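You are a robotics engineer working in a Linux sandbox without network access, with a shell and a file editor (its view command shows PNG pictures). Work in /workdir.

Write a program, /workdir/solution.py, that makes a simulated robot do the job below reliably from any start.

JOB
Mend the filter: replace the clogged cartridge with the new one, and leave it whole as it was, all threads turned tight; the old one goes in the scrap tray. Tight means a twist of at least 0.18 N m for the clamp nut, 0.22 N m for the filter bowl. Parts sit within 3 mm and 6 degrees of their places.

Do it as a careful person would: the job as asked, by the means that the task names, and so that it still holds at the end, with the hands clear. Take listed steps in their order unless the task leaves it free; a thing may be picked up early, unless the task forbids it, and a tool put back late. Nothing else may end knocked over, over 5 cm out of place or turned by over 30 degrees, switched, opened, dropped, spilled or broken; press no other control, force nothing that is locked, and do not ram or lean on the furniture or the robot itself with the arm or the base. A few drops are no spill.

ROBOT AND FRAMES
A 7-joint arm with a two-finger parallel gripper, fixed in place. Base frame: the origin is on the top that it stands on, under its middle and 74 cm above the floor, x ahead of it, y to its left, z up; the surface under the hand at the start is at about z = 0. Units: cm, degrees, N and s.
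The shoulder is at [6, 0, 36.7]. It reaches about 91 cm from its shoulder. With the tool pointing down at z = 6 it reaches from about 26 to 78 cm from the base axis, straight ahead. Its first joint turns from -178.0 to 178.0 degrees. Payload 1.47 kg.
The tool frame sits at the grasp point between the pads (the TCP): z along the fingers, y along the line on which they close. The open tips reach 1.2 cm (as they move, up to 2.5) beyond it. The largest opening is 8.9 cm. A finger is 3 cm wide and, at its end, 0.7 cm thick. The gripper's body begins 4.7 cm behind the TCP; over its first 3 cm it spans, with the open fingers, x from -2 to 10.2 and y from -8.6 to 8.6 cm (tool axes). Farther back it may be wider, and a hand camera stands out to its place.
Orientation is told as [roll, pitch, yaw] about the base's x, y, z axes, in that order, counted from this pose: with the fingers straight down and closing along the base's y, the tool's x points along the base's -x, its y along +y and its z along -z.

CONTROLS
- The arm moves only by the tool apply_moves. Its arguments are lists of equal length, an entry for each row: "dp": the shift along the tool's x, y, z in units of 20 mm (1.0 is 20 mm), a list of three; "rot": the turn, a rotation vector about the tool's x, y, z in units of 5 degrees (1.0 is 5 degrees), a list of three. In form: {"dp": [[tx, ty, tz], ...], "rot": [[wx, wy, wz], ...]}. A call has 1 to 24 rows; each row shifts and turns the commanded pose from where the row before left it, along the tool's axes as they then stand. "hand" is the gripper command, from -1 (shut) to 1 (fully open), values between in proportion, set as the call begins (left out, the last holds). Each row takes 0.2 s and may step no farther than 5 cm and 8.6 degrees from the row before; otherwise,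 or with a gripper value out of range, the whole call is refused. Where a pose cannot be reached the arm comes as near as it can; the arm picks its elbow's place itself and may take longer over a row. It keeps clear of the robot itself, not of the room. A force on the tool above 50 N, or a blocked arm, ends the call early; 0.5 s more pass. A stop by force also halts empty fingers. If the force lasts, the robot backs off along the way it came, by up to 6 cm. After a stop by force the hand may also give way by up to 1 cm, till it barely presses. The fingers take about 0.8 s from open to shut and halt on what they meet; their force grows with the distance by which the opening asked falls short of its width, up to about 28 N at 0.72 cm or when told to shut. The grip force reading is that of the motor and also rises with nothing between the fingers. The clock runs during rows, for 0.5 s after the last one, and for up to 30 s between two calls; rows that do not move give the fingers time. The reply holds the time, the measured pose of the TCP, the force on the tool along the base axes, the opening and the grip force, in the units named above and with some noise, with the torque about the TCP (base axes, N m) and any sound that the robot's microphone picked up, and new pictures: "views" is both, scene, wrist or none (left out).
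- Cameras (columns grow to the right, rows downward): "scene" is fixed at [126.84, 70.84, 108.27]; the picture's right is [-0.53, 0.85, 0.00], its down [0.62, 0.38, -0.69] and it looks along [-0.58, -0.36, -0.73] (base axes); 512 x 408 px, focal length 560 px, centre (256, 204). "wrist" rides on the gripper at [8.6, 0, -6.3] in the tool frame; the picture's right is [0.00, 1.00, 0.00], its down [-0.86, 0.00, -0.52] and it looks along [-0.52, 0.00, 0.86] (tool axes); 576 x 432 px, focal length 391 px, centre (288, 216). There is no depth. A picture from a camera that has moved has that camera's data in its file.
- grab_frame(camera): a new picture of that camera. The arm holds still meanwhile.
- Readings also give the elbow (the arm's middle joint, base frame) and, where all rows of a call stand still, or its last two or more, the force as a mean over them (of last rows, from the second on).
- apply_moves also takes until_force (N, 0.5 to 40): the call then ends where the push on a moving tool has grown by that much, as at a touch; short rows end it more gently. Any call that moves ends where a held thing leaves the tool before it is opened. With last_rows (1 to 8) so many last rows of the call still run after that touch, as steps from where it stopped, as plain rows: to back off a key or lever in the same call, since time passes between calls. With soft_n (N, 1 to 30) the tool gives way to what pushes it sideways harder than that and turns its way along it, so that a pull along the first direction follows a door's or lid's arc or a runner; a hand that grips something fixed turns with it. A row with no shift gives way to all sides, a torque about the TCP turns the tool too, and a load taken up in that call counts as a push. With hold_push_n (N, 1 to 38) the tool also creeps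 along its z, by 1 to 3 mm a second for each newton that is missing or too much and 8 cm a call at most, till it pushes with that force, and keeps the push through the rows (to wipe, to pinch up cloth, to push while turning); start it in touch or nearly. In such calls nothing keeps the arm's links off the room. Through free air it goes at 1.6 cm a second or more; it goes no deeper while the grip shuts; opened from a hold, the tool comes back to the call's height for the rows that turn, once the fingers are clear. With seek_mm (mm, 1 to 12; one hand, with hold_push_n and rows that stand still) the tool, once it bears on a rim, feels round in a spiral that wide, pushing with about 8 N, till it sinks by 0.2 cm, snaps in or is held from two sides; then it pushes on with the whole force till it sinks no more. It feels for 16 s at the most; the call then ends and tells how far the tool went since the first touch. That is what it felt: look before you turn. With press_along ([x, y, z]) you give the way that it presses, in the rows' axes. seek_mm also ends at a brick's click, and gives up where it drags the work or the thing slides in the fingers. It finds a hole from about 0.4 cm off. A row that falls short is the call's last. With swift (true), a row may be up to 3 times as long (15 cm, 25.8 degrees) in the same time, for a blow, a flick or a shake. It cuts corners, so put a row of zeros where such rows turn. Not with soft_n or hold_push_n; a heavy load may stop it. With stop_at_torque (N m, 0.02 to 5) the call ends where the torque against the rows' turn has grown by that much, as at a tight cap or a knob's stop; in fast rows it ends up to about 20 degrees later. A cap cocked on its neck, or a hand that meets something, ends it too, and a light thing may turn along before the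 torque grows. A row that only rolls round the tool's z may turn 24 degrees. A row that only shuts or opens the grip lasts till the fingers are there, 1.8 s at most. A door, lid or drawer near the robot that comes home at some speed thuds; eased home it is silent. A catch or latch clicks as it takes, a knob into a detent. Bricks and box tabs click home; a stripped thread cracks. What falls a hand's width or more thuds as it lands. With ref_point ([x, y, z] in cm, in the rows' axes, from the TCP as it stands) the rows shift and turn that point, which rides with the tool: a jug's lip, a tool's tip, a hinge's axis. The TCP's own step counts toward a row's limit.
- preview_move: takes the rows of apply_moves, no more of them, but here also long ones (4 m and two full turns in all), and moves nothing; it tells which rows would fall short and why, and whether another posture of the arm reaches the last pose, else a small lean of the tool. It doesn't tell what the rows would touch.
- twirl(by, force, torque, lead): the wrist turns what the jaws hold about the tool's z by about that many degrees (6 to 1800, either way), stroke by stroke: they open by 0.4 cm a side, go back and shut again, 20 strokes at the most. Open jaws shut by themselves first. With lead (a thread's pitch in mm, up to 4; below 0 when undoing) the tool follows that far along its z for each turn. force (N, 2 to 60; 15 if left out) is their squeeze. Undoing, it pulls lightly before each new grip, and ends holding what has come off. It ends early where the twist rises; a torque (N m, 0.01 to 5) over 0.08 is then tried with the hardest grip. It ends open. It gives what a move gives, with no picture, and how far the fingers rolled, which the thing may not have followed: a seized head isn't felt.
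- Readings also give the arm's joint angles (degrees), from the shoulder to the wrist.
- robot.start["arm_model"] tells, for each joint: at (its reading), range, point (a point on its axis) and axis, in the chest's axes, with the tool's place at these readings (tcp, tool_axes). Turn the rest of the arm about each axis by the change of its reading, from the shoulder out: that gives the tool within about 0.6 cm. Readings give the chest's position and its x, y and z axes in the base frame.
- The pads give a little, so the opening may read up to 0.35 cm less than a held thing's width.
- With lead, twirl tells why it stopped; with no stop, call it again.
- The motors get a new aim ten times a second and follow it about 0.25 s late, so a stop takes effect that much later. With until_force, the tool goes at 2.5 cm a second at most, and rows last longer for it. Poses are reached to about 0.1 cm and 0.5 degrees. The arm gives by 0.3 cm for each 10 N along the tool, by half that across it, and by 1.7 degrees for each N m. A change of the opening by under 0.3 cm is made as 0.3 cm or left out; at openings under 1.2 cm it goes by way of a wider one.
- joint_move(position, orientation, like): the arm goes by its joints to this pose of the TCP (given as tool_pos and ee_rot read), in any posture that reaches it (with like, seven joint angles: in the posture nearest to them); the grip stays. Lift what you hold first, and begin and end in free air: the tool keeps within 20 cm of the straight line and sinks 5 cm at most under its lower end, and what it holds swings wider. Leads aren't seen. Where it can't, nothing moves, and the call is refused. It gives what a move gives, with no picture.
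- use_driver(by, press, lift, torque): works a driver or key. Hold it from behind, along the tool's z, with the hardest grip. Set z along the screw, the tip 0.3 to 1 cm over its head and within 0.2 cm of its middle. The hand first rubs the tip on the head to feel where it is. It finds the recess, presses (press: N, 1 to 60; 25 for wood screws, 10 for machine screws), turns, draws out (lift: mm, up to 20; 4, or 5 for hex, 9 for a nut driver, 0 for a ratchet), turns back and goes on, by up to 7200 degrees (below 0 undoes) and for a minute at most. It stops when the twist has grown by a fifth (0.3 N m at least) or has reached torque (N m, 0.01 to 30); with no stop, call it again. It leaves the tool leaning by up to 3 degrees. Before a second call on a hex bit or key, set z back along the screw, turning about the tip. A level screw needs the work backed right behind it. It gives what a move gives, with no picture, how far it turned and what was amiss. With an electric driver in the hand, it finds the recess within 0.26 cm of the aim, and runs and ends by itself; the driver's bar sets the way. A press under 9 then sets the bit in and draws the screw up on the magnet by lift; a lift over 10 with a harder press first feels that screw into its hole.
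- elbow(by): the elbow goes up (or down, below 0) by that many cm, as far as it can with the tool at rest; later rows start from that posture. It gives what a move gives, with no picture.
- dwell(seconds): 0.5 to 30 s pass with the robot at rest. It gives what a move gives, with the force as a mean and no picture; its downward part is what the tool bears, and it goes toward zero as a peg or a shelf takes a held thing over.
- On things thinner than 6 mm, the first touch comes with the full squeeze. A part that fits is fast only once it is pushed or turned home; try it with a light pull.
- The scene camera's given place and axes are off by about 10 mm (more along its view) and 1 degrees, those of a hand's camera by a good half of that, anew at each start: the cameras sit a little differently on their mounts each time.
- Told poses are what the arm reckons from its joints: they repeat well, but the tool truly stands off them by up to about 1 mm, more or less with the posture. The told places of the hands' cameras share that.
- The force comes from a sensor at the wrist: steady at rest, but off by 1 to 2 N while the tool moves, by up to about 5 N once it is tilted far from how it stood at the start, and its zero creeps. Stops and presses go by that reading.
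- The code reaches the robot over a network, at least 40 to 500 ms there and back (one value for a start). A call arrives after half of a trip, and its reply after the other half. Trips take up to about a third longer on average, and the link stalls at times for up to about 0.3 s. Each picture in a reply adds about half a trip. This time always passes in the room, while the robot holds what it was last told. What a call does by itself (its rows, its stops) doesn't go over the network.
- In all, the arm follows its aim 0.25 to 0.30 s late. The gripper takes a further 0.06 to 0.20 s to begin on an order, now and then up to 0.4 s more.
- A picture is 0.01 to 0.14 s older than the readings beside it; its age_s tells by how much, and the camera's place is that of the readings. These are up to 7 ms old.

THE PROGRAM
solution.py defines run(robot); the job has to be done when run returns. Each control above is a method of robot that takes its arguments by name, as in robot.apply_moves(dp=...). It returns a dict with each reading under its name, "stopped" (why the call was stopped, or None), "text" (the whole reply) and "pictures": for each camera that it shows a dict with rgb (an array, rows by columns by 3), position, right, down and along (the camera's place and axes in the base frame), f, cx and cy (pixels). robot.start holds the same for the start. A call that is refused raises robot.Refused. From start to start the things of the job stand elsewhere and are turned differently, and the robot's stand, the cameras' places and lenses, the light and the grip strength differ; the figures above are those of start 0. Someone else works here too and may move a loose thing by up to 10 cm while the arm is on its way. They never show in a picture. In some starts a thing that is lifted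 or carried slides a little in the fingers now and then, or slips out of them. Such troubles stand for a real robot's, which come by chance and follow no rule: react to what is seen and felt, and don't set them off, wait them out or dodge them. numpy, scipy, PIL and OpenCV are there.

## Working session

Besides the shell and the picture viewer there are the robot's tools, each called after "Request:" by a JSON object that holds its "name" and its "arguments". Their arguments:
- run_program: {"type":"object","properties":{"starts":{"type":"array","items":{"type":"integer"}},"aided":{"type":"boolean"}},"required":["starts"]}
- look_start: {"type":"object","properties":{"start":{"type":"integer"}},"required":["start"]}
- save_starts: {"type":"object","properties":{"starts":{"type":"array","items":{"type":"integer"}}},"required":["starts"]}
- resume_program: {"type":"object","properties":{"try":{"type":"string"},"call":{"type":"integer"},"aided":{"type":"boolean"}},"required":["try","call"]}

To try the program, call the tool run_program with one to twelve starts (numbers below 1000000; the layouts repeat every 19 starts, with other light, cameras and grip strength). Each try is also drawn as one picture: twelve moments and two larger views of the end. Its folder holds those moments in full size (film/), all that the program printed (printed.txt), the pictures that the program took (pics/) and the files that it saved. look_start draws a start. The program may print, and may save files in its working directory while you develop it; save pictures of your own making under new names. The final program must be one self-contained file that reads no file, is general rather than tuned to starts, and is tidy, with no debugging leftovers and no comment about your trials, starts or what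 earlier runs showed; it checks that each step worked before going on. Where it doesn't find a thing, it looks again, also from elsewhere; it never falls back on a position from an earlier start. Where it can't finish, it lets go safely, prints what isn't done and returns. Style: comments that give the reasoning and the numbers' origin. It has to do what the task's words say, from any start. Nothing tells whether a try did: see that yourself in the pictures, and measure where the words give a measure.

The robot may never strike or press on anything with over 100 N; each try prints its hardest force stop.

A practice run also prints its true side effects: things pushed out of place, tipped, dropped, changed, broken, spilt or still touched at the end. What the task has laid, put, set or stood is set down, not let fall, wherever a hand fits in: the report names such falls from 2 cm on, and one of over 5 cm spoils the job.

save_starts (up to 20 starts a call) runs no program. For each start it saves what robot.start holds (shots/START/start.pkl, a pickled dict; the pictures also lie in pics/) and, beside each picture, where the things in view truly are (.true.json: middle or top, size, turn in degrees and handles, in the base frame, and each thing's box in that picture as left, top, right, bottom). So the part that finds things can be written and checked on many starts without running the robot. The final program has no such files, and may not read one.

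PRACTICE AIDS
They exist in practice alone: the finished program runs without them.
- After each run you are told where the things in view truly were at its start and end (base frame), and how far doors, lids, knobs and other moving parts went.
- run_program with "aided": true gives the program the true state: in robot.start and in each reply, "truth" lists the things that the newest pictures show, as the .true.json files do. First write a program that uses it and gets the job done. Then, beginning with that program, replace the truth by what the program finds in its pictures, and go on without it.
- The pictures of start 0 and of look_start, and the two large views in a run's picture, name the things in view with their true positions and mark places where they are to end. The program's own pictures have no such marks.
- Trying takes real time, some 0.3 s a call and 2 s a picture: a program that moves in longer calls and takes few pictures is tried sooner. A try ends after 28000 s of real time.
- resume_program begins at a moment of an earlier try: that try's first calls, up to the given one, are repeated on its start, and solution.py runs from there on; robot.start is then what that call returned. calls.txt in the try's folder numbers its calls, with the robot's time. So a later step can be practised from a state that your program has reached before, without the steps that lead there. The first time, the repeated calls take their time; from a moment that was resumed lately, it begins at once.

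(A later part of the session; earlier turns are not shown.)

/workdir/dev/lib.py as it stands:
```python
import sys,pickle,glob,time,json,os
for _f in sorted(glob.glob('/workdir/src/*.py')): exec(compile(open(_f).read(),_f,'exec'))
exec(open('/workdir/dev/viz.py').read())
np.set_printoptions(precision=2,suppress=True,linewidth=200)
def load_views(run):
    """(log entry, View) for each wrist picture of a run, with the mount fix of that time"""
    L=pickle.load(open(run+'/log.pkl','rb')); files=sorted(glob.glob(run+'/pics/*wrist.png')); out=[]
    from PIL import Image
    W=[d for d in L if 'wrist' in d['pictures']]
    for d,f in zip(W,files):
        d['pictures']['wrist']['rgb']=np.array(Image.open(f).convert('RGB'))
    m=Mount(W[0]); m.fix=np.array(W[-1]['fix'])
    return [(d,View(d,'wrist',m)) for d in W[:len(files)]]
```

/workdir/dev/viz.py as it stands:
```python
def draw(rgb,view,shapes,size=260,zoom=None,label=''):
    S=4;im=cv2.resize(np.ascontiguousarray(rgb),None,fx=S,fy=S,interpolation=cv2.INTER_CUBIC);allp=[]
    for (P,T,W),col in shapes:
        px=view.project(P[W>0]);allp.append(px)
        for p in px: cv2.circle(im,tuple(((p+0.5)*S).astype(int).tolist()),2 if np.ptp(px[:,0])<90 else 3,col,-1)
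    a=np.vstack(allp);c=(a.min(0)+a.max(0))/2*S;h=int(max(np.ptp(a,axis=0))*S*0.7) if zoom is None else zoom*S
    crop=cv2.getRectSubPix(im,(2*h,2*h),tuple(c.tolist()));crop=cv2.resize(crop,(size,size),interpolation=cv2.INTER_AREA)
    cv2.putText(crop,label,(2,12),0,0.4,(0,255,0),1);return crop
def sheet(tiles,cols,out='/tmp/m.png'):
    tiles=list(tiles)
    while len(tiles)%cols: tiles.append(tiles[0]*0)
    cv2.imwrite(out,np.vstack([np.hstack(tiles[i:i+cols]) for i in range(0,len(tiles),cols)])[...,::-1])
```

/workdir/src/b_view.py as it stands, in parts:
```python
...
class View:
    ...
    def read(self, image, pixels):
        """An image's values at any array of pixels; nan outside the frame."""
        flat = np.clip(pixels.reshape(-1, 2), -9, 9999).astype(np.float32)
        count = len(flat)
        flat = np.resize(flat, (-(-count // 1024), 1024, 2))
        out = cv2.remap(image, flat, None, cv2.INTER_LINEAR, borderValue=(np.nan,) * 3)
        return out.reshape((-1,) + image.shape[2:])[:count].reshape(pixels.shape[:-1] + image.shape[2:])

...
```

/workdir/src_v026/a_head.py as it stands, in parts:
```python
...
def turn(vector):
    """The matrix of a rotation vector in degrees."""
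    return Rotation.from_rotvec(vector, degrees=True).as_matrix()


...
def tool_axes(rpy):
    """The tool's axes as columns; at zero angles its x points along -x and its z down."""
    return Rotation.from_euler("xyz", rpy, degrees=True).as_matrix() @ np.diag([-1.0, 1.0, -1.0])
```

```bash
cd /workdir && grep -h DROP runs/035_*/trace.txt | wc -l; cat > dev/t_j.py <<'E'
import pickle, numpy as np, sys
L=pickle.load(open(sys.argv[1]+'/log.pkl','rb')); a,b=int(sys.argv[2]),int(sys.argv[3])
for d in L:
    if 'joint angles' in d and a<=d['n']<=b and (len(d['kw'].get('dp',[1,1]))>1) and d['kw'].get('hand') is None:
        print(d['n'],d['name'][:6],len(d['kw'].get('dp',[])),np.round(d['tool_pos'],1),np.round(d['ee_rot']),np.round(d['joint angles']),np.round(d['elbow']), (d['stopped'] or '')[:60])
E
grep -n "DROP\|!! shift\|!! pick\|!! slide" runs/035_start0/trace.txt | head; python dev/t_j.py runs/035_start0 330 392
```

```text
47
331:  DROP mineral at [-18.53 -8.73 24.56] -> ('[-17.25 -9.64 1.20]', 0)
421:    DROP carbon  at [0.02 0.02 12.49] -> ('[-0.05 -0.04 7.90]', 0)
457:    DROP carbon  at [-0.01 0.02 14.90] -> ('[-0.15 -0.04 7.90]', 0)
713:    DROP mineral at [-11.86 -5.21 13.66] -> ('[-13.15 -5.54 2.10]', 90)
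715:  !! slide_on Mishap('the mineral cartridge slipped out of the fingers')
748:  !! pick Mishap('the arm did not get to where it was sent')
330 apply_ 11 [55.  29.5 18.2] [ -0.   0. -59.] [-10.  41.  50. 100. -37.  57. -67.] [28.  0. 57.] 
332 apply_ 2 [55.  29.5 16.1] [ -0.  -0. -59.] [ -9.  43.  48. 101. -38.  54. -66.] [29.  0. 56.] 
334 apply_ 17 [55.1 29.5  8. ] [  0.   0. -59.] [ -4.  51.  41. 101. -45.  46. -62.] [31.  1. 52.] 
337 apply_ 7 [55.  29.4 18. ] [  0.   0. -59.] [-10.  41.  50. 100. -37.  56. -67.] [28.  0. 57.] 
341 apply_ 10 [34.  38.1 17.3] [   0.   -0. -127.] [  8.  20.  47. 126. -23.  42.  17.] [19.  6. 63.] 
344 apply_ 5 [34.  38.1  7.2] [   0.    0. -126.] [ 19.  34.  33. 125. -38.  30.  27.] [24.  9. 58.] 
349 apply_ 4 [33.9 38.1  2.8] [   0.    0. -126.] [ 22.  41.  28. 123. -45.  26.  32.] [26. 11. 56.] 
355 apply_ 3 [33.9 38.1  5.8] [   0.   -0. -126.] [ 19.  37.  32. 124. -40.  30.  29.] [25. 10. 57.] 
356 apply_ 11 [55.  29.6 24. ] [  -0.   -0. -179.] [  5.  28.  31.  99. -16.  58.  40.] [23.  4. 60.] 
358 apply_ 7 [67.5 18.4 24.9] [  -0.    0. -134.] [ -5.  42.  33.  76. -23.  68. -18.] [29.  1. 55.] 
360 apply_ 11 [55.  29.5 18.2] [  0.   0. -59.] [ -9.  40.  48. 101. -36.  56. -68.] [28.  0. 57.] 
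362 apply_ 2 [55.  29.5 16.2] [  0.   0. -59.] [ -8.  42.  47. 101. -37.  54. -67.] [28.  1. 56.] 
363 apply_ 13 [55.  29.6 10.2] [  0.   0. -59.] [ -6.  48.  43. 101. -43.  49. -64.] [31.  1. 53.] 
364 apply_ 16 [55.1 29.6  9.5] [  0.   0. -59.] [ -5.  49.  42. 100. -43.  48. -63.] [31.  1. 53.] stopped in row 7: the force on the tool changed by as much a
365 apply_ 11 [55.  29.6  9.5] [  0.   0. -59.] [ -5.  49.  42. 100. -43.  48. -63.] [31.  1. 53.] stopped in row 4: the force on the tool changed by as much a
367 apply_ 6 [55.  29.4 17.9] [  0.   0. -59.] [ -9.  40.  48. 101. -36.  56. -67.] [28.  0. 57.] 
371 apply_ 8 [36.  20.6 17.3] [ -0.   0. -56.] [-71.  13. 104. 149. -21.  36. -74.] [13. -3. 66.] 
374 apply_ 5 [35.9 20.5  7.2] [  0.  -0. -56.] [-15.  24.  42. 147. -48.  21. -55.] [22. -1. 62.] 
379 apply_ 4 [35.9 20.6  2.7] [  0.   0. -55.] [ -5.  32.  29. 143. -61.  17. -45.] [26.  1. 59.] 
383 apply_ 3 [35.9 20.5  5.8] [  0.  -0. -56.] [-11.  26.  36. 146. -52.  20. -51.] [23. -0. 61.] 
384 apply_ 3 [40.  22.7 11. ] [  0.  -0. -56.] [-19.  23.  49. 140. -36.  30. -63.] [21. -1. 62.] 
386 apply_ 8 [43.2 24.3 13.6] [  0.  -0. -57.] [-19.  24.  51. 133. -32.  36. -66.] [22. -1. 62.] 
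389 apply_ 3 [43.3 24.4 18. ] [  0.  -0. -57.] [-25.  17.  59. 132. -23.  41. -73.] [18. -1. 64.] 
391 apply_ 9 [43.2 24.3 17.3] [  -0.   -0. -117.] [-14.  14.  47. 133. -16.  39. -18.] [17.  1. 64.] 
```

View /workdir/runs/035_start0/film.png

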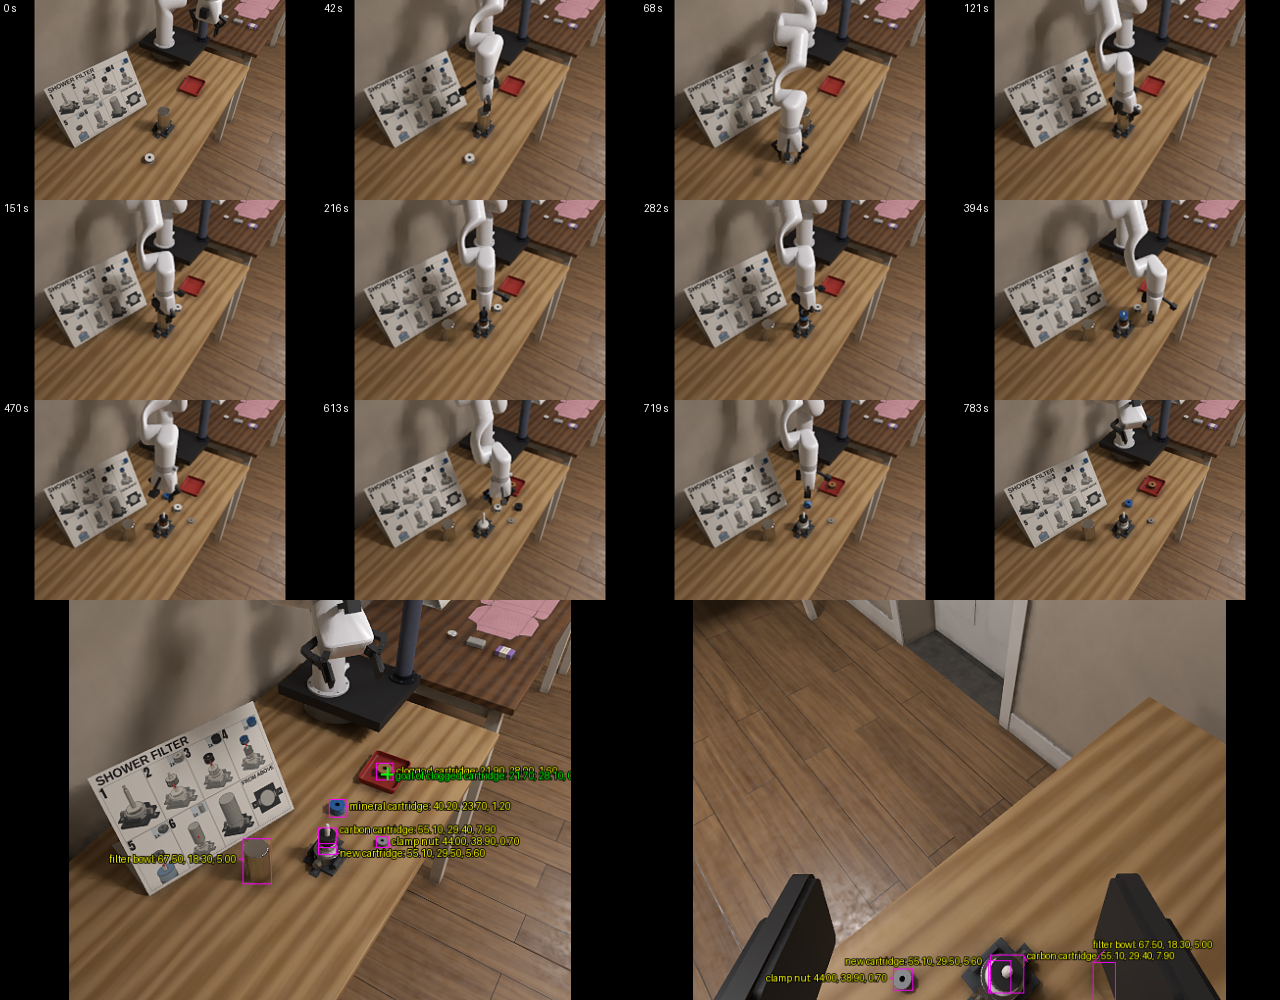

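```bash
cd /workdir && python dev/t_j.py runs/035_start0 391 420; sed -n 722,750p runs/035_start0/trace.txt | cut -c1-200
```

```text
391 apply_ 9 [43.2 24.3 17.3] [  -0.   -0. -117.] [-14.  14.  47. 133. -16.  39. -18.] [17.  1. 64.] 
393 apply_ 8 [41.9 24.1  9.5] [   0.    0. -164.] [  1.  23.  30. 136. -26.  26.  37.] [22.  3. 62.] 
394 apply_ 7 [41.9 24.1  3.5] [   0.    0. -164.] [  9.  33.  20. 133. -35.  19.  44.] [26.  5. 59.] 
396 apply_ 10 [41.  23.8  3.8] [   0.   45. -163.] [101.  74. -49. 153.  -4. -55.  76.] [ 4. 29. 42.] 
397 apply_ 10 [41.1 23.9  3.3] [   0.   46. -163.] [101.  74. -48. 152.  -3. -55.  76.] [ 4. 29. 41.] stopped in row 7: the force on the tool changed by as much a
398 apply_ 7 [41.  23.8  3.3] [   0.   45. -163.] [101.  74. -48. 152.  -4. -55.  76.] [ 4. 29. 42.] stopped in row 4: the force on the tool changed by as much a
400 apply_ 4 [41.  23.8  9.4] [   0.   45. -163.] [104.  61. -58. 159. -12. -51.  72.] [ 4. 27. 48.] 
401 apply_ 20 [42.  24.1 17.2] [  -0.    0. -116.] [  77.   52.  -67.  105. -125.  -64.  105.] [16. 23. 53.] 
403 apply_ 8 [42.  24.1 36.1] [  -0.    0. -116.] [  79.   43.  -81.   86. -137.  -86.  114.] [15. 19. 57.] 
404 joint_ 0 [46.3 26.  48.9] [ 39.  60. -93.] [ 65. -34. -44. 146. -70.  -7.  22.] [  4. -14.  63.] the arm was blocked (forearm on something outside); the comm
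405 apply_ 14 [46.7 26.9 48.6] [ 38.  60. -94.] [ 63. -31. -42. 145. -70.  -8.  24.] [  4. -12.  64.] stopped in row 2: the arm was blocked (forearm on something 
407 apply_ 4 [47.7 27.4 48.3] [  32.   60. -101.] [ 69. -30. -46. 143. -67.  -5.  24.] [  5. -12.  64.] stopped in row 3: the arm was blocked (forearm on something 
409 apply_ 3 [48.  27.3 48.5] [  25.   61. -108.] [ 75. -33. -50. 143. -63.  -1.  22.] [  6. -14.  63.] stopped in row 3: the arm was blocked (forearm on something 
411 apply_ 3 [48.3 28.4 48.4] [  24.   61. -109.] [ 75. -31. -49. 142. -62.  -2.  23.] [  7. -13.  64.] stopped in row 2: the arm was blocked (forearm on something 
413 apply_ 3 [48.4 29.5 48.7] [  16.   62. -116.] [ 79. -31. -51. 140. -58.  -1.  23.] [  8. -13.  64.] stopped in row 3: the arm was blocked (forearm on something 
415 apply_ 2 [48.6 30.7 49.3] [   6.   63. -125.] [ 84. -31. -54. 139. -54.   1.  23.] [  9. -13.  63.] stopped in row 2: the arm was blocked (forearm on something 
    #391 9  t730 p[43.17 24.31 17.34] r[-0.40 -0.10] J7 -18 w7.07 g0 F[-0.20 0.60 0.10] M0.00  
    #392 1 views=wrist t731 p[43.17 24.32 17.34] r[-0.40 -0.10] J7 -18 w7.07 g0 F[0.20 0.30 0.20] M0.00  
       T mineral c[41.90 24.00 2.10] tilt 90 z[-0.70 4.90] inhand [-0.83 -0.89 14.10]
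    =find_upright(mineral) None
    =find_upright(mineral) None
    >spot_wheel  mineral [V] [43.18 24.33 2.30] 3
    >topple  mineral [41.91 24.12 2.10] [0.96 0.28 0.00]
      >bowl_stayed  P([41.91 24.12 3.50] 18 0) [..88]
      #393 8  t735 p[41.91 24.09 9.52] r[0.00 0.00] J7 37 w7.07 g0 F[0.00 0.40 0.30] M0.01  
      #394 7 until_force=5 t738 p[41.94 24.09 3.51] r[0.00 0.00] J7 44 w7.07 g0 F[0.50 0.50 0.20] M0.00  
      #395 3 hand=-1.00 t740 p[41.94 24.08 3.52] r[0.00 0.00] J7 44 w4.15 g28 F[0.10 0.20 0.00] M0.00  
      #396 10 until_force=12 t744 p[41.03 23.80 3.78] r[0.20 45.30] J7 76 w4.15 g27 F[-0.10 0.00 -0.30] M0.00  
      #397 10 until_force=5 t746 p[41.07 23.86 3.33] r[0.00 45.60] J7 76 w4.15 g27 F[-0.30 0.20 0.60] M-0.02 STOP stopped in row 7: the force on the tool changed by as much as was aske 
      #398 7 until_force=5 t747 p[41.00 23.82 3.34] r[0.20 45.10] J7 76 w4.15 g28 F[-0.30 0.30 1.00] M-0.01 STOP stopped in row 4: the force on the tool changed by as much as was aske 
      #399 3 hand=0.60 t750 p[41.01 23.83 3.43] r[0.20 45.10] J7 76 w7.04 g0 F[-0.20 0.10 -0.60] M-0.01  
      #400 4  t751 p[40.97 23.80 9.42] r[0.10 45.10] J7 72 w7.04 g0 F[0.00 0.00 -0.40] M0.00  
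    #401 20  t756 p[41.96 24.10 17.23] r[-0.30 0.20] J7 105 w7.04 g0 F[0.30 0.30 -0.20] M0.00  
    #402 1 views=wrist t757 p[41.94 24.12 17.23] r[-0.20 0.20] J7 105 w7.04 g0 F[0.40 0.50 -0.40] M-0.01  
       T mineral c[40.20 23.70 1.20] tilt 0 z[0.00 2.30] inhand [-1.19 -1.33 14.88]
    =find_upright(mineral) [40.17 23.84 2.30]
  >bowl_stayed  P([40.17 23.84 2.75] -30 0) [..44]
  >close_in  mineral P([40.17 23.84 2.75] -30 0) True
    #403 8  t760 p[41.99 24.13 36.09] r[-0.20 0.20] J7 114 w7.04 g0 F[0.20 0.60 0.10] M0.00  
    #404 joint_move position=[43.38 25.06 38.00] orientation=[0 0 -146.16] t763 p[46.32 25.95 48.94] r[38.90 60.20] J7 22 w7.04 g0 F[0.80 -0.10 -0.70] M0.06 STOP the arm was blocked (forearm on someth
    #405 14  t764 p[46.66 26.86 48.59] r[37.70 59.70] J7 24 w7.04 g0 F[-0.40 0.00 0.00] M-0.03 STOP stopped in row 2: the arm was blocked (forearm on something outside);  
    !! close_in Mishap('the arm did not get to where it was sent')
  !! pick Mishap('the arm did not get to where it was sent')
>recover  mineral 11.30
  #406 3 hand=0.60 t766 p[46.66 26.85 48.59] r[37.80 59.70] J7 24 w7.04 g0 F[0.00 0.00 0.10] M-0.01  
```

```bash
cd /workdir && cat dev/t_slips.py | head -30; for r in 022 023 024 025 026; do python dev/t_slips.py $r; done 2>&1 | cut -c1-220; grep -h DROP runs/035_*/trace.txt runs/027_*/trace.txt | sed 's/^ *//' | awk '{gsub(/[][(),\x27]/,""); printf "%s d%.0f z%.0f -> moved %.0f z%s tilt %s\n", $2, sqrt($4*$4+$5*$5), $6, sqrt(($8-$4)^2+($9-$5)^2), $10, $11}' | sort -k3.2n | awk '{printf "%s | ", $0; if (NR%3==0) print ""}'
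```

```text
import re,sys,glob,pickle,numpy as np
np.set_printoptions(precision=1,suppress=True,linewidth=220)
for d in sum((sorted(glob.glob('runs/%s_*'%k)) for k in sys.argv[1:]),[]):
    G=pickle.load(open(d+'/log.pkl','rb')); c=[t['centre'] for g in G[:20] for t in g.get('truth',[]) if t['name']=='filter bowl']
    if not c: continue
    c=np.array(c[0][:2]); t0=None
    for i,g in enumerate(G):
        h=g.get('hold')
        if h and not G[i-1].get('hold'): t0=g['time']
        if h and 'gripper_width' in g and g['gripper_width']<2 and 'hand' not in g['kw']:
            nxt=[(e['n'],t) for e in G[i:] for t in e.get('truth',[]) if t['name']==h[0] and e['pictures']]
            n,t=nxt[0] if nxt else (0,{'centre':[0,0,0]})
            print(d[5:],g['n'],h[0],'held %.0fs'%(g['time']-t0),'from',np.array(G[i-1]['tool_pos'])-[*c,0],'at',np.array(g['tool_pos'])-[*c,0],'ends',np.array(t['centre'])-[*c,0],'tilt',t.get('tilt'),'seen at',n)
022_start15 174 mineral cartridge held 11s from [ -2.  -14.1   6.4] at [ -1.9 -14.2   4.8] ends [ -5.3 -14.8   1.2] tilt 0 seen at 179
022_start3 275 carbon cartridge held 2s from [ 3.  11.9  5.7] at [ 2.   6.5 18.6] ends [ 0.9 10.3  1.2] tilt 0 seen at 280
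023_start49 185 carbon cartridge held 10s from [ 6.1 16.5  7.3] at [ 6.  16.5  7.3] ends [ 6.1 17.4  1.2] tilt 0 seen at 185
023_start49 300 mineral cartridge held 5s from [-13.1  17.6   5.7] at [-2.7  5.7 18.6] ends [-4.6  7.9  1.2] tilt 0 seen at 305
025_start53 163 mineral cartridge held 12s from [ -1.4 -14.    6.6] at [ -1.5 -14.1   4.7] ends [ -4.2 -14.5   1.2] tilt 0 seen at 168
025_start53 327 mineral cartridge held 2s from [ -1.6 -13.4   5.7] at [-0.3 -2.1 18.4] ends [ -0.3 -18.5   1.2] tilt 0 seen at 342
025_start67 200 carbon cartridge held 18s from [ 16.2 -11.6  25. ] at [ -4.5 -13.3   7.7] ends [ -2.8 -12.3   1.2] tilt 0 seen at 205
025_start68 189 carbon cartridge held 6s from [ 0.   0.  18.4] at [  4.6 -10.5  13.1] ends [ 3.2 -9.3  1.2] tilt 0 seen at 194
026_start76 199 mineral cartridge held 8s from [ 0.  -0.2 18.4] at [-16.5  -9.6   7.3] ends [-15.4  -9.9   1.2] tilt 0 seen at 204
026_start77 313 mineral cartridge held 2s from [-10.  -18.1   5.7] at [ -5.4 -11.5  10.5] ends [ -8.  -16.2   1.2] tilt 0 seen at 318
carbon d0 z12 -> moved 0 z7.90 tilt 0 | carbon d0 z13 -> moved 0 z7.90 tilt 0 | carbon d0 z14 -> moved 0 z7.90 tilt 0 | 
carbon d0 z14 -> moved 0 z7.90 tilt 0 | carbon d0 z14 -> moved 0 z7.90 tilt 0 | carbon d0 z15 -> moved 0 z7.90 tilt 0 | 
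carbon d0 z15 -> moved 0 z7.90 tilt 0 | carbon d0 z15 -> moved 0 z7.90 tilt 0 | carbon d0 z15 -> moved 0 z7.90 tilt 0 | 
carbon d0 z15 -> moved 0 z7.90 tilt 0 | carbon d0 z15 -> moved 0 z7.90 tilt 0 | carbon d0 z15 -> moved 0 z7.90 tilt 0 | 
carbon d0 z16 -> moved 0 z7.90 tilt 0 | carbon d0 z16 -> moved 0 z7.90 tilt 0 | carbon d0 z16 -> moved 0 z7.90 tilt 0 | 
carbon d0 z17 -> moved 0 z7.90 tilt 0 | carbon d0 z17 -> moved 0 z7.90 tilt 0 | carbon d0 z18 -> moved 0 z7.90 tilt 0 | 
carbon d10 z14 -> moved 2 z1.20 tilt 180 | carbon d11 z10 -> moved 4 z1.20 tilt 0 | carbon d11 z14 -> moved 6 z1.20 tilt 180 | 
carbon d11 z15 -> moved 7 z1.20 tilt 0 | carbon d11 z18 -> moved 2 z1.20 tilt 0 | carbon d12 z12 -> moved 2 z1.20 tilt 0 | 
carbon d12 z13 -> moved 8 z1.20 tilt 180 | carbon d12 z24 -> moved 6 z1.20 tilt 0 | carbon d13 z11 -> moved 3 z1.20 tilt 0 | 
carbon d13 z16 -> moved 13 z1.20 tilt 0 | carbon d14 z10 -> moved 1 z1.20 tilt 0 | carbon d14 z21 -> moved 2 z1.20 tilt 180 | 
carbon d14 z25 -> moved 11 z1.20 tilt 0 | carbon d15 z10 -> moved 9 z1.20 tilt 0 | carbon d15 z11 -> moved 2 z1.20 tilt 0 | 
carbon d15 z15 -> moved 2 z1.20 tilt 180 | carbon d15 z22 -> moved 2 z1.20 tilt 0 | carbon d17 z15 -> moved 5 z1.20 tilt 0 | 
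carbon d17 z18 -> moved 2 z1.20 tilt 0 | carbon d17 z25 -> moved 1 z1.20 tilt 180 | carbon d18 z22 -> moved 1 z1.20 tilt 0 | 
carbon d2 z19 -> moved 37 z2.10 tilt 90 | carbon d2 z22 -> moved 2 z tilt  | carbon d21 z8 -> moved 4 z1.20 tilt 0 | 
carbon d25 z25 -> moved 4 z1.20 tilt 0 | carbon d27 z9 -> moved 5 z1.20 tilt 0 | carbon d3 z19 -> moved 18 z1.20 tilt 180 | 
carbon d31 z15 -> moved 5 z1.20 tilt 0 | carbon d4 z20 -> moved 18 z1.20 tilt 0 | carbon d5 z25 -> moved 11 z2.10 tilt 90 | 
carbon d6 z24 -> moved 19 z1.20 tilt 180 | carbon d7 z19 -> moved 15 z1.20 tilt 0 | carbon d7 z19 -> moved 2 z2.10 tilt 90 | 
carbon d8 z19 -> moved 2 z1.20 tilt 180 | carbon d8 z25 -> moved 5 z2.10 tilt 90 | carbon d9 z19 -> moved 4 z2.10 tilt 90 | 
carbon d9 z25 -> moved 4 z1.20 tilt 180 | mineral d0 z15 -> moved 0 z10.20 tilt 0 | mineral d0 z15 -> moved 0 z10.20 tilt 0 | 
mineral d0 z15 -> moved 0 z10.20 tilt 0 | mineral d0 z16 -> moved 0 z10.20 tilt 0 | mineral d0 z16 -> moved 0 z10.20 tilt 0 | 
mineral d0 z16 -> moved 0 z10.20 tilt 0 | mineral d0 z16 -> moved 0 z10.20 tilt 0 | mineral d0 z16 -> moved 0 z10.20 tilt 0 | 
mineral d0 z16 -> moved 0 z10.20 tilt 0 | mineral d0 z16 -> moved 0 z10.20 tilt 0 | mineral d0 z16 -> moved 0 z10.20 tilt 0 | 
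mineral d0 z17 -> moved 0 z10.20 tilt 0 | mineral d0 z17 -> moved 0 z10.20 tilt 0 | mineral d0 z17 -> moved 0 z10.20 tilt 0 | 
mineral d0 z17 -> moved 0 z10.20 tilt 0 | mineral d0 z17 -> moved 0 z10.20 tilt 0 | mineral d0 z17 -> moved 0 z10.20 tilt 0 | 
mineral d0 z17 -> moved 0 z10.20 tilt 0 | mineral d0 z18 -> moved 0 z10.20 tilt 0 | mineral d0 z18 -> moved 0 z10.20 tilt 0 | 
mineral d0 z18 -> moved 0 z10.20 tilt 0 | mineral d0 z18 -> moved 0 z10.20 tilt 0 | mineral d0 z18 -> moved 0 z10.20 tilt 0 | 
mineral d1 z19 -> moved 16 z1.20 tilt 180 | mineral d10 z17 -> moved 1 z1.20 tilt 0 | mineral d10 z25 -> moved 24 z2.10 tilt 90 | 
mineral d11 z11 -> moved 1 z1.20 tilt 0 | mineral d11 z16 -> moved 1 z1.20 tilt 0 | mineral d13 z11 -> moved 1 z1.20 tilt 0 | 
mineral d13 z14 -> moved 1 z2.10 tilt 90 | mineral d14 z13 -> moved 3 z1.20 tilt 180 | mineral d18 z23 -> moved 3 z2.10 tilt 90 | 
mineral d20 z25 -> moved 2 z1.20 tilt 0 | mineral d22 z7 -> moved 2 z1.20 tilt 180 | mineral d3 z19 -> moved 8 z1.20 tilt 0 | 
mineral d5 z19 -> moved 21 z1.20 tilt 0 | mineral d7 z19 -> moved 7 z tilt  | mineral d7 z19 -> moved 9 z1.20 tilt 0 | 
mineral d8 z19 -> moved 3 z1.20 tilt 0 | mineral d8 z19 -> moved 6 z1.20 tilt 180 | mineral d9 z19 -> moved 17 z1.20 tilt 0 | 
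mineral d9 z19 -> moved 2 z1.20 tilt 0 | mineral d9 z19 -> moved 23 z1.20 tilt 180 | 
```

```bash
cd /workdir && for s in 10 4; do echo "== $s"; n=$(grep -n DROP runs/035_start$s/trace.txt | tail -1 | cut -d: -f1); tail -n +$n runs/035_start$s/trace.txt | grep -v " T \|views=" | head -42 | cut -c1-165; done
```

```text
== 10
      DROP carbon  at [12.48 -11.70 24.83] -> ('[11.31 -12.53 1.20]', 180)
      !! locate Mishap('the carbon cartridge slipped out of the fingers')
    !! bowl_stayed Mishap('the carbon cartridge slipped out of the fingers')
  !! park Mishap('the carbon cartridge slipped out of the fingers')
>recover  carbon 9.00
  #235 3 hand=0.60 t483 p[62.44 12.70 24.81] r[0.10 0.30] J7 -20 w7.04 g0 F[0.30 0.30 0.50] M0.00  
  #236 2  t484 p[62.48 12.72 26.89] r[0.20 0.40] J7 -20 w7.04 g0 F[0.30 0.20 0.30] M-0.01  
>pick  carbon
  #237 3 hand=0.60 t485 p[62.48 12.72 26.85] r[0.10 0.30] J7 -20 w7.04 g0 F[0.20 0.20 0.30] M-0.01  
  >locate  carbon
    #238 4  t487 p[62.49 12.73 17.33] r[-0.20 -0.10] J7 -16 w7.04 g0 F[0.40 0.10 0.60] M0.00  
    =find_upright(carbon) None
    =find_upright(carbon) None
    >spot_wheel  carbon [V] [62.44 12.70 2.30] 3
    >search  carbon
      #240 9  t491 p[49.92 24.41 36.92] r[0.10 -0.10] J7 0 w7.04 g0 F[0.10 0.20 0.20] M0.00  
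      =find_upright(carbon) [61.16 11.89 2.30]
    #242 10  t496 p[61.24 11.90 17.34] r[0.10 0.00] J7 -16 w7.04 g0 F[0.20 0.10 0.30] M0.00  
    =find_upright(carbon) None
    =find_upright(carbon) None
    >spot_wheel  carbon [V] [61.16 11.89 2.30] 3
    >search  carbon
      #244 10  t501 p[49.89 24.34 36.99] r[0.30 0.40] J7 0 w7.04 g0 F[0.30 0.00 -0.10] M0.00  
      =find_upright(carbon) [61.12 11.88 2.30]
    #246 10  t506 p[61.08 11.98 17.21] r[-0.40 0.00] J7 -16 w7.04 g0 F[0.30 0.20 0.70] M0.00  
    =find_upright(carbon) None
    =find_upright(carbon) None
    >spot_wheel  carbon [V] [61.12 11.88 2.30] 3
    >search  carbon
      #248 10  t510 p[50.01 24.42 36.96] r[0.20 0.10] J7 0 w7.04 g0 F[0.30 0.20 0.20] M-0.02  
      =find_upright(carbon) [61.14 11.88 2.30]
    #250 10  t515 p[61.06 11.93 17.21] r[-0.10 -0.20] J7 -16 w7.04 g0 F[0.30 0.10 0.00] M0.00  
    =find_upright(carbon) None
    =find_upright(carbon) None
    >spot_wheel  carbon [V] [61.14 11.88 2.30] 3
    >search  carbon
      #252 10  t520 p[49.99 24.44 36.89] r[0.10 0.00] J7 1 w7.04 g0 F[0.10 0.10 0.10] M-0.01  
      =find_upright(carbon) [61.16 11.87 2.30]
    #254 10  t524 p[61.31 11.99 17.32] r[-0.10 0.00] J7 -16 w7.04 g0 F[0.30 0.20 0.70] M-0.02  
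    =find_upright(carbon) None
    =find_upright(carbon) None
    >spot_wheel  carbon [V] [61.16 11.87 2.30] 3
== 4
  DROP carbon  at [4.68 9.80 9.71] -> ('[5.67 6.24 1.20]', 0)
  !! park Mishap('the carbon cartridge slipped out of the fingers')
>recover  carbon 9.00
  #226 3 hand=0.60 t514 p[54.73 39.25 9.60] r[-0.20 -0.10] J7 -26 w7.13 g0 F[0.20 0.10 -0.40] M0.03  
  #227 6  t516 p[54.63 39.23 18.04] r[-0.20 -0.10] J7 -28 w7.13 g0 F[0.20 0.10 -0.90] M0.03  
>pick  carbon
  #228 3 hand=0.60 t518 p[54.65 39.25 18.04] r[-0.20 -0.10] J7 -28 w7.13 g0 F[0.10 0.10 -0.60] M0.03  
  >locate  carbon
    #229 2  t519 p[54.80 39.28 17.28] r[0.20 0.30] J7 -35 w7.13 g0 F[0.20 -0.20 -0.60] M0.03  
    =find_upright(carbon) None
    =find_upright(carbon) [55.72 35.72 2.30]
  >bowl_stayed  P([55.72 35.72 2.75] 15 0) [..44]
  >close_in  carbon P([55.72 35.72 2.75] 15 0) True
    #231 10  t524 p[55.74 35.66 17.37] r[0.00 0.00] J7 19 w7.13 g0 F[0.10 0.20 -0.90] M0.03  
    #232 5  t526 p[55.69 35.68 7.31] r[0.00 0.00] J7 20 w7.13 g0 F[0.60 0.00 -0.30] M0.03  
    =find_upright(carbon) None
    =find_upright(carbon) [55.72 35.63 2.30]
    #234 1  t529 p[55.73 35.63 7.34] r[0.00 -0.10] J7 20 w7.13 g0 F[0.10 -0.10 -0.70] M0.02  
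    =find_upright(carbon) None
    =find_upright(carbon) [55.75 35.65 2.30]
    #236 1  t532 p[55.81 35.66 6.30] r[0.00 0.00] J7 20 w7.13 g0 F[0.00 0.10 -0.50] M0.04  
    #237 4 until_force=5 t534 p[55.82 35.72 4.13] r[0.10 0.00] J7 20 w7.13 g0 F[0.10 0.40 0.30] M0.02 STOP stopped in row 4: the force on the tool changed by as much
    #238 4  t536 p[55.74 35.65 7.23] r[0.00 -0.10] J7 20 w7.13 g0 F[0.20 0.00 -0.90] M0.02  
  >locate  carbon
    #239 4  t537 p[55.73 35.69 17.33] r[-0.10 0.10] J7 20 w7.13 g0 F[0.40 0.20 -0.90] M0.03  
    =find_upright(carbon) None
    =find_upright(carbon) [55.76 35.68 2.30]
  >bowl_stayed  P([55.76 35.68 2.75] 15 0) [..44]
  >close_in  carbon P([55.76 35.68 2.75] 15 0) True
    #241 1  t541 p[55.72 35.62 17.32] r[-0.10 0.10] J7 19 w7.13 g0 F[0.30 0.20 -0.60] M0.02  
    #242 5  t543 p[55.77 35.68 7.37] r[0.30 -0.20] J7 20 w7.13 g0 F[0.20 0.00 -0.60] M0.03  
    =find_upright(carbon) None
    =find_upright(carbon) [55.76 35.64 2.30]
    #244 1  t546 p[55.74 35.66 7.33] r[-0.10 0.20] J7 20 w7.13 g0 F[0.00 0.10 -0.50] M0.02  
    =find_upright(carbon) None
    =find_upright(carbon) [55.75 35.66 2.30]
    #246 1  t549 p[55.75 35.67 6.35] r[-0.10 0.10] J7 20 w7.13 g0 F[-0.20 0.20 -0.80] M0.03  
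    #247 4 until_force=5 t551 p[55.85 35.73 4.13] r[0.10 0.20] J7 21 w7.13 g0 F[0.00 0.30 0.50] M0.02 STOP stopped in row 4: the force on the tool changed by as much
    #248 4  t553 p[55.74 35.65 7.23] r[-0.10 0.10] J7 20 w7.13 g0 F[0.10 0.30 -0.80] M0.02  
  >locate  carbon
    #249 4  t554 p[55.73 35.66 17.32] r[0.00 -0.10] J7 19 w7.13 g0 F[0.10 0.20 -1.10] M0.02  
    =find_upright(carbon) None
```

```bash
cd /workdir && for s in 18 7; do echo "== $s"; n=$(grep -n DROP runs/035_start$s/trace.txt | tail -1 | cut -d: -f1); tail -n +$n runs/035_start$s/trace.txt | grep -v " T [^cm]\|views=\|None" | head -36 | cut -c1-165; done
```

```text
== 18
    DROP carbon  at [-6.66 2.02 18.92] -> ('[-6.36 3.65 2.10]', 90)
    !! bowl_stayed Mishap('the carbon cartridge slipped out of the fingers')
  !! slide_on Mishap('the carbon cartridge slipped out of the fingers')
>recover  carbon 9.00
  #429 3 hand=0.60 t832 p[38.30 31.46 18.91] r[-0.10 0.10] J7 33 w7.08 g0 F[-0.90 -0.40 -0.10] M-0.02  
  #430 2  t833 p[38.27 31.50 20.93] r[-0.10 0.10] J7 31 w7.08 g0 F[-0.90 -0.50 -0.20] M-0.02  
>pick  carbon
  #431 3 hand=0.60 t834 p[38.28 31.49 20.91] r[-0.10 0.10] J7 31 w7.08 g0 F[-0.90 -0.30 -0.10] M-0.02  
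  >locate  carbon
    #432 22  t840 p[38.32 31.56 17.34] r[-0.10 -0.10] J7 -108 w7.08 g0 F[-1.00 -0.10 -0.30] M-0.03  
       T carbon c[38.60 33.10 2.10] tilt 90 z[-0.10 4.30] inhand [0.17 1.59 14.10]
    =find_upright(carbon) [38.80 32.80 2.30]
  >bowl_stayed  P([38.80 32.80 2.75] -105 0) [..44]
  >close_in  carbon P([38.80 32.80 2.75] -105 0) True
    #434 3  t843 p[38.80 32.76 17.35] r[0.00 0.30] J7 -93 w7.08 g0 F[-0.70 -0.30 -0.10] M-0.04  
    #435 5  t845 p[38.79 32.86 7.29] r[0.10 0.00] J7 -82 w7.08 g0 F[-0.40 -0.10 -0.10] M-0.03  
       T carbon c[38.60 33.10 2.10] tilt 90 z[-0.10 4.30] inhand [0.28 0.10 4.08]
  >locate  carbon
    #437 4  t849 p[38.77 32.77 17.30] r[0.00 -0.20] J7 -92 w7.08 g0 F[-0.60 -0.30 -0.10] M-0.03  
       T carbon c[38.60 33.10 2.10] tilt 90 z[-0.10 4.30] inhand [0.37 0.19 14.02]
    >spot_wheel  carbon [V] [38.80 32.80 2.30] 3
    >search  carbon
      #439 17  t855 p[45.05 29.50 36.96] r[-0.10 0.00] J7 1 w7.08 g0 F[-1.20 -0.60 -0.40] M-0.02  
         T carbon c[38.60 33.10 2.10] tilt 90 z[-0.10 4.30] inhand [-2.88 -6.73 33.76]
      #441 18  t862 p[44.88 29.37 36.97] r[-0.20 -0.10] J7 121 w7.08 g0 F[-0.70 -0.20 0.00] M-0.03  
         T carbon c[38.60 33.10 2.10] tilt 90 z[-0.10 4.30] inhand [-4.43 5.87 33.70]
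      =find_upright(carbon) [38.64 33.18 2.30]
    #443 24  t870 p[40.54 32.24 23.12] r[0.00 -0.30] J7 -32 w7.08 g0 F[-0.90 -0.20 0.20] M-0.02  
    #444 10  t873 p[38.64 33.17 17.30] r[-0.30 0.10] J7 -90 w7.08 g0 F[-0.90 -0.40 -0.20] M-0.02  
       T carbon c[38.60 33.10 2.10] tilt 90 z[-0.10 4.30] inhand [-0.03 0.01 14.05]
    >spot_wheel  carbon [V] [38.64 33.18 2.30] 3
    >search  carbon
      #446 17  t879 p[44.96 29.40 37.00] r[0.00 0.20] J7 1 w7.08 g0 F[-0.50 -0.10 -0.50] M-0.02  
         T carbon c[38.60 33.10 2.10] tilt 90 z[-0.10 4.30] inhand [-3.00 -6.74 33.72]
      #448 18  t886 p[44.97 29.44 37.01] r[0.00 0.10] J7 121 w7.08 g0 F[-0.60 -0.20 0.00] M-0.03  
         T carbon c[38.60 33.10 2.10] tilt 90 z[-0.10 4.30] inhand [-4.51 5.86 33.74]
== 7
      DROP mineral at [6.53 -8.15 24.65] -> ('[-16.67 -12.13 2.10]', 90)
      !! locate Mishap('the mineral cartridge slipped out of the fingers')
    !! bowl_stayed Mishap('the mineral cartridge slipped out of the fingers')
  !! slide_on Mishap('the mineral cartridge slipped out of the fingers')
>recover  mineral 11.30
  #476 3 hand=0.60 t988 p[25.96 -57.99 24.57] r[-0.10 0.00] J7 17 w7.13 g0 F[-0.70 0.30 -0.50] M0.01  
  #477 2  t989 p[25.99 -58.02 26.55] r[-0.10 -0.10] J7 17 w7.13 g0 F[-0.80 0.30 -0.80] M0.01  
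>pick  mineral
  #478 3 hand=0.60 t990 p[25.98 -58.06 26.60] r[-0.10 0.00] J7 17 w7.13 g0 F[-0.80 0.20 -0.60] M0.00  
  >locate  mineral
    #479 4  t992 p[25.88 -57.90 17.37] r[0.10 0.00] J7 43 w7.13 g0 F[-0.60 0.20 -0.60] M0.01  
       T mineral c[2.80 -62.10 2.10] tilt 90 z[-0.60 4.80] inhand [8.53 21.85 14.17]
    >spot_wheel  mineral [V] [25.96 -58.00 2.30] 3
    >search  mineral
      #481 8  t997 p[19.50 -49.97 36.89] r[0.20 0.00] J7 5 w7.13 g0 F[-0.70 0.40 -0.80] M0.00  
         T carbon c[19.50 -49.90 7.90] tilt 0 z[6.70 9.00] inhand [-0.07 -0.12 27.83]
         T mineral c[2.80 -62.10 2.10] tilt 90 z[-0.60 4.80] inhand [7.46 19.13 33.70]
      #483 18  t1004 p[19.53 -49.98 37.13] r[-0.10 -0.20] J7 123 w7.13 g0 F[-0.90 0.30 -0.50] M0.00  
         T carbon c[19.50 -49.90 7.90] tilt 0 z[6.70 9.00] inhand [0.15 0.12 28.08]
         T mineral c[2.80 -62.10 2.10] tilt 90 z[-0.60 4.80] inhand [13.23 -15.91 33.86]
      #485 24  t1012 p[19.55 -49.98 37.14] r[-0.20 -0.10] J7 -39 w7.13 g0 F[-0.70 0.20 -0.50] M0.00  
      #486 11  t1015 p[19.50 -49.99 37.15] r[0.00 -0.10] J7 -113 w7.13 g0 F[-0.90 0.00 -0.40] M0.01  
         T carbon c[19.50 -49.90 7.90] tilt 0 z[6.70 9.00] inhand [0.11 -0.07 28.09]
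         T mineral c[2.80 -62.10 2.10] tilt 90 z[-0.60 4.80] inhand [-20.32 -3.25 33.93]
      #488 14  t1020 p[39.30 -39.59 36.96] r[0.00 -0.20] J7 6 w7.13 g0 F[-0.90 0.20 -0.40] M0.01  
         T mineral c[2.80 -62.10 2.10] tilt 90 z[-0.60 4.80] inhand [-6.11 42.45 33.74]
      #490 18  t1027 p[39.31 -39.59 36.99] r[0.00 -0.10] J7 124 w7.13 g0 F[-0.80 0.20 -0.60] M-0.01  
         T mineral c[2.80 -62.10 2.10] tilt 90 z[-0.60 4.80] inhand [40.04 -15.62 33.62]
      #492 24  t1035 p[39.33 -39.57 37.02] r[-0.10 0.20] J7 -38 w7.13 g0 F[-0.90 0.20 -0.50] M0.01  
      #493 11  t1038 p[39.28 -39.59 37.04] r[0.20 0.10] J7 -110 w7.13 g0 F[-0.80 0.30 -0.50] M0.00  
         T mineral c[2.80 -62.10 2.10] tilt 90 z[-0.60 4.80] inhand [-33.73 -26.55 33.67]
      #495 24  t1046 p[-0.98 -51.32 36.99] r[-0.30 0.30] J7 -2 w7.13 g0 F[-0.60 0.40 -0.40] M0.01  
      #496 1  t1047 p[-2.79 -51.07 37.02] r[-0.30 0.20] J7 3 w7.13 g0 F[-0.70 0.30 -0.70] M0.00  
         T mineral c[2.80 -62.10 2.10] tilt 90 z[-0.60 4.80] inhand [9.83 -7.24 33.82]
      #498 18  t1053 p[-2.94 -50.97 36.96] r[0.30 0.20] J7 122 w7.13 g0 F[-0.80 0.30 -0.60] M0.00  
         T mineral c[2.80 -62.10 2.10] tilt 90 z[-0.60 4.80] inhand [-11.67 -5.01 33.63]
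```

```bash
cd /workdir && python - <<'E'
exec(open('dev/lib.py').read())
s=pickle.load(open('shots/15/start.pkl','rb')); model=s['arm_model']; print([k for k in s if k not in('pictures',)])
def fk(angles,upto=7,p=None):
    place, axes = np.array(model["tcp"] if p is None else p), np.array(model["tool_axes"]).T
    for k in reversed(range(upto)):
        swing = turn(np.array(model["axis"][k]) * (angles[k] - model["at"][k]))
        place, axes = model["point"][k] + swing @ (place - model["point"][k]), swing @ axes
    return place+[0,0,36.7], axes
for now,b in (([43.4, 39.6, -134.4, 134.4, -152.2, -77.0, 121.5],-62),([79,43,-81,86,-137,-86,114],34)):
    for a in np.linspace(now,[b,-5,0,112,0,73,0],9):
        p,R=fk(a); print(a.round(),p,R[:,2],'elbow',fk(a,3,model['point'][3])[0],'wrist',fk(a,5,model['point'][4])[0])
print(s['tool_pos'],s['ee_rot'],fk(s['joint angles']),tool_axes(s['ee_rot']))
E
```

```text
['stopped', 'text', 'time', 'tool_pos', 'ee_rot', 'contact_force', 'wrist_torque', 'gripper_width', 'grasp_force', 'joint angles', 'elbow', 'chest position', 'chest axes', 'arm_model']
[  43.   40. -134.  134. -152.  -77.  122.] [ 16.46 -19.26  36.04] [-0. -0. -1.] elbow [20.09  8.16 61.62] wrist [ 14.52 -26.5   60.75]
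[  30.   34. -118.  132. -133.  -58.  106.] [ 22.89 -30.22  31.38] [ 0.16 -0.25 -0.96] elbow [20.77  3.22 62.35] wrist [ 16.09 -31.05  56.28]
[  17.   28. -101.  129. -114.  -40.   91.] [ 27.99 -40.61  29.6 ] [ 0.26 -0.49 -0.84] elbow [20.03 -1.09 62.94] wrist [ 17.13 -34.4   52.19]
[  4.  23. -84. 126. -95. -21.  76.] [ 29.91 -49.73  30.57] [ 0.22 -0.68 -0.7 ] elbow [18.22 -4.41 63.49] wrist [ 18.12 -36.57  49.4 ]
[ -9.  17. -67. 123. -76.  -2.  61.] [ 28.13 -56.15  32.7 ] [ 0.05 -0.78 -0.62] elbow [15.73 -6.5  64.08] wrist [ 19.25 -37.81  48.57]
[-22.  12. -50. 120. -57.  17.  46.] [ 24.42 -58.41  34.32] [-0.13 -0.73 -0.67] elbow [12.98 -7.27 64.71] wrist [ 20.43 -38.25  49.95]
[-36.   6. -34. 118. -38.  36.  30.] [ 21.91 -56.01  35.08] [-0.22 -0.55 -0.8 ] elbow [10.39 -6.73 65.37] wrist [ 21.5  -37.81  53.39]
[-49.   1. -17. 115. -19.  54.  15.] [ 22.87 -49.55  36.18] [-0.16 -0.29 -0.94] elbow [ 8.36 -5.   65.95] wrist [ 22.49 -36.23  58.29]
[-62.  -5.   0. 112.   0.  73.   0.] [ 27.26 -40.    39.07] [-0.  0. -1.] elbow [ 7.26 -2.36 66.35] wrist [ 23.7  -33.28  63.75]
[  79.   43.  -81.   86. -137.  -86.  114.] [42.43 23.9  36.6 ] [ 0.01  0.01 -1.  ] elbow [15.02 19.22 57.57] wrist [49.67 23.43 61.38]
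[  73.   37.  -71.   89. -120.  -66.  100.] [49.84 31.62 35.44] [ 0.25  0.38 -0.89] elbow [16.19 16.8  59.07] wrist [51.07 20.86 58.88]
[  68.   31.  -61.   92. -103.  -46.   86.] [57.45 36.97 39.39] [ 0.5   0.57 -0.65] elbow [16.79 14.27 60.5 ] wrist [51.39 19.23 57.16]
[ 62.  25. -51.  96. -86. -26.  71.] [64.46 37.23 45.09] [ 0.74  0.52 -0.44] elbow [16.79 11.72 61.85] wrist [50.82 18.44 56.39]
[ 56.  19. -40.  99. -68.  -6.  57.] [69.14 33.05 48.68] [ 0.88  0.31 -0.38] elbow [16.19  9.22 63.11] wrist [49.49 18.3  56.61]
[ 51.  13. -30. 102. -51.  13.  43.] [69.79 27.52 48.32] [ 0.86  0.08 -0.5 ] elbow [15.01  6.86 64.24] wrist [47.45 18.61 57.72]
[ 45.   7. -20. 106. -34.  33.  28.] [65.49 23.83 44.87] [ 0.69 -0.05 -0.72] elbow [13.25  4.73 65.19] wrist [44.72 19.24 59.51]
[ 40.   1. -10. 109. -17.  53.  14.] [56.39 23.39 40.95] [ 0.38 -0.06 -0.92] elbow [10.96  2.91 65.91] wrist [41.3  20.07 61.64]
[ 34.  -5.   0. 112.   0.  73.   0.] [43.55 25.33 39.07] [-0. -0. -1.] elbow [ 8.22  1.5  66.35] wrist [37.25 21.08 63.75]
[35.04, -17.59, 40.78] [0.0, 0.0, -0.1] (array([ 35.08, -17.57,  40.77]), array([[-1.,  0., -0.],
       [ 0.,  1., -0.],
       [ 0., -0., -1.]])) [[-1.  0.  0.]
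 [ 0.  1.  0.]
 [ 0.  0. -1.]]
```

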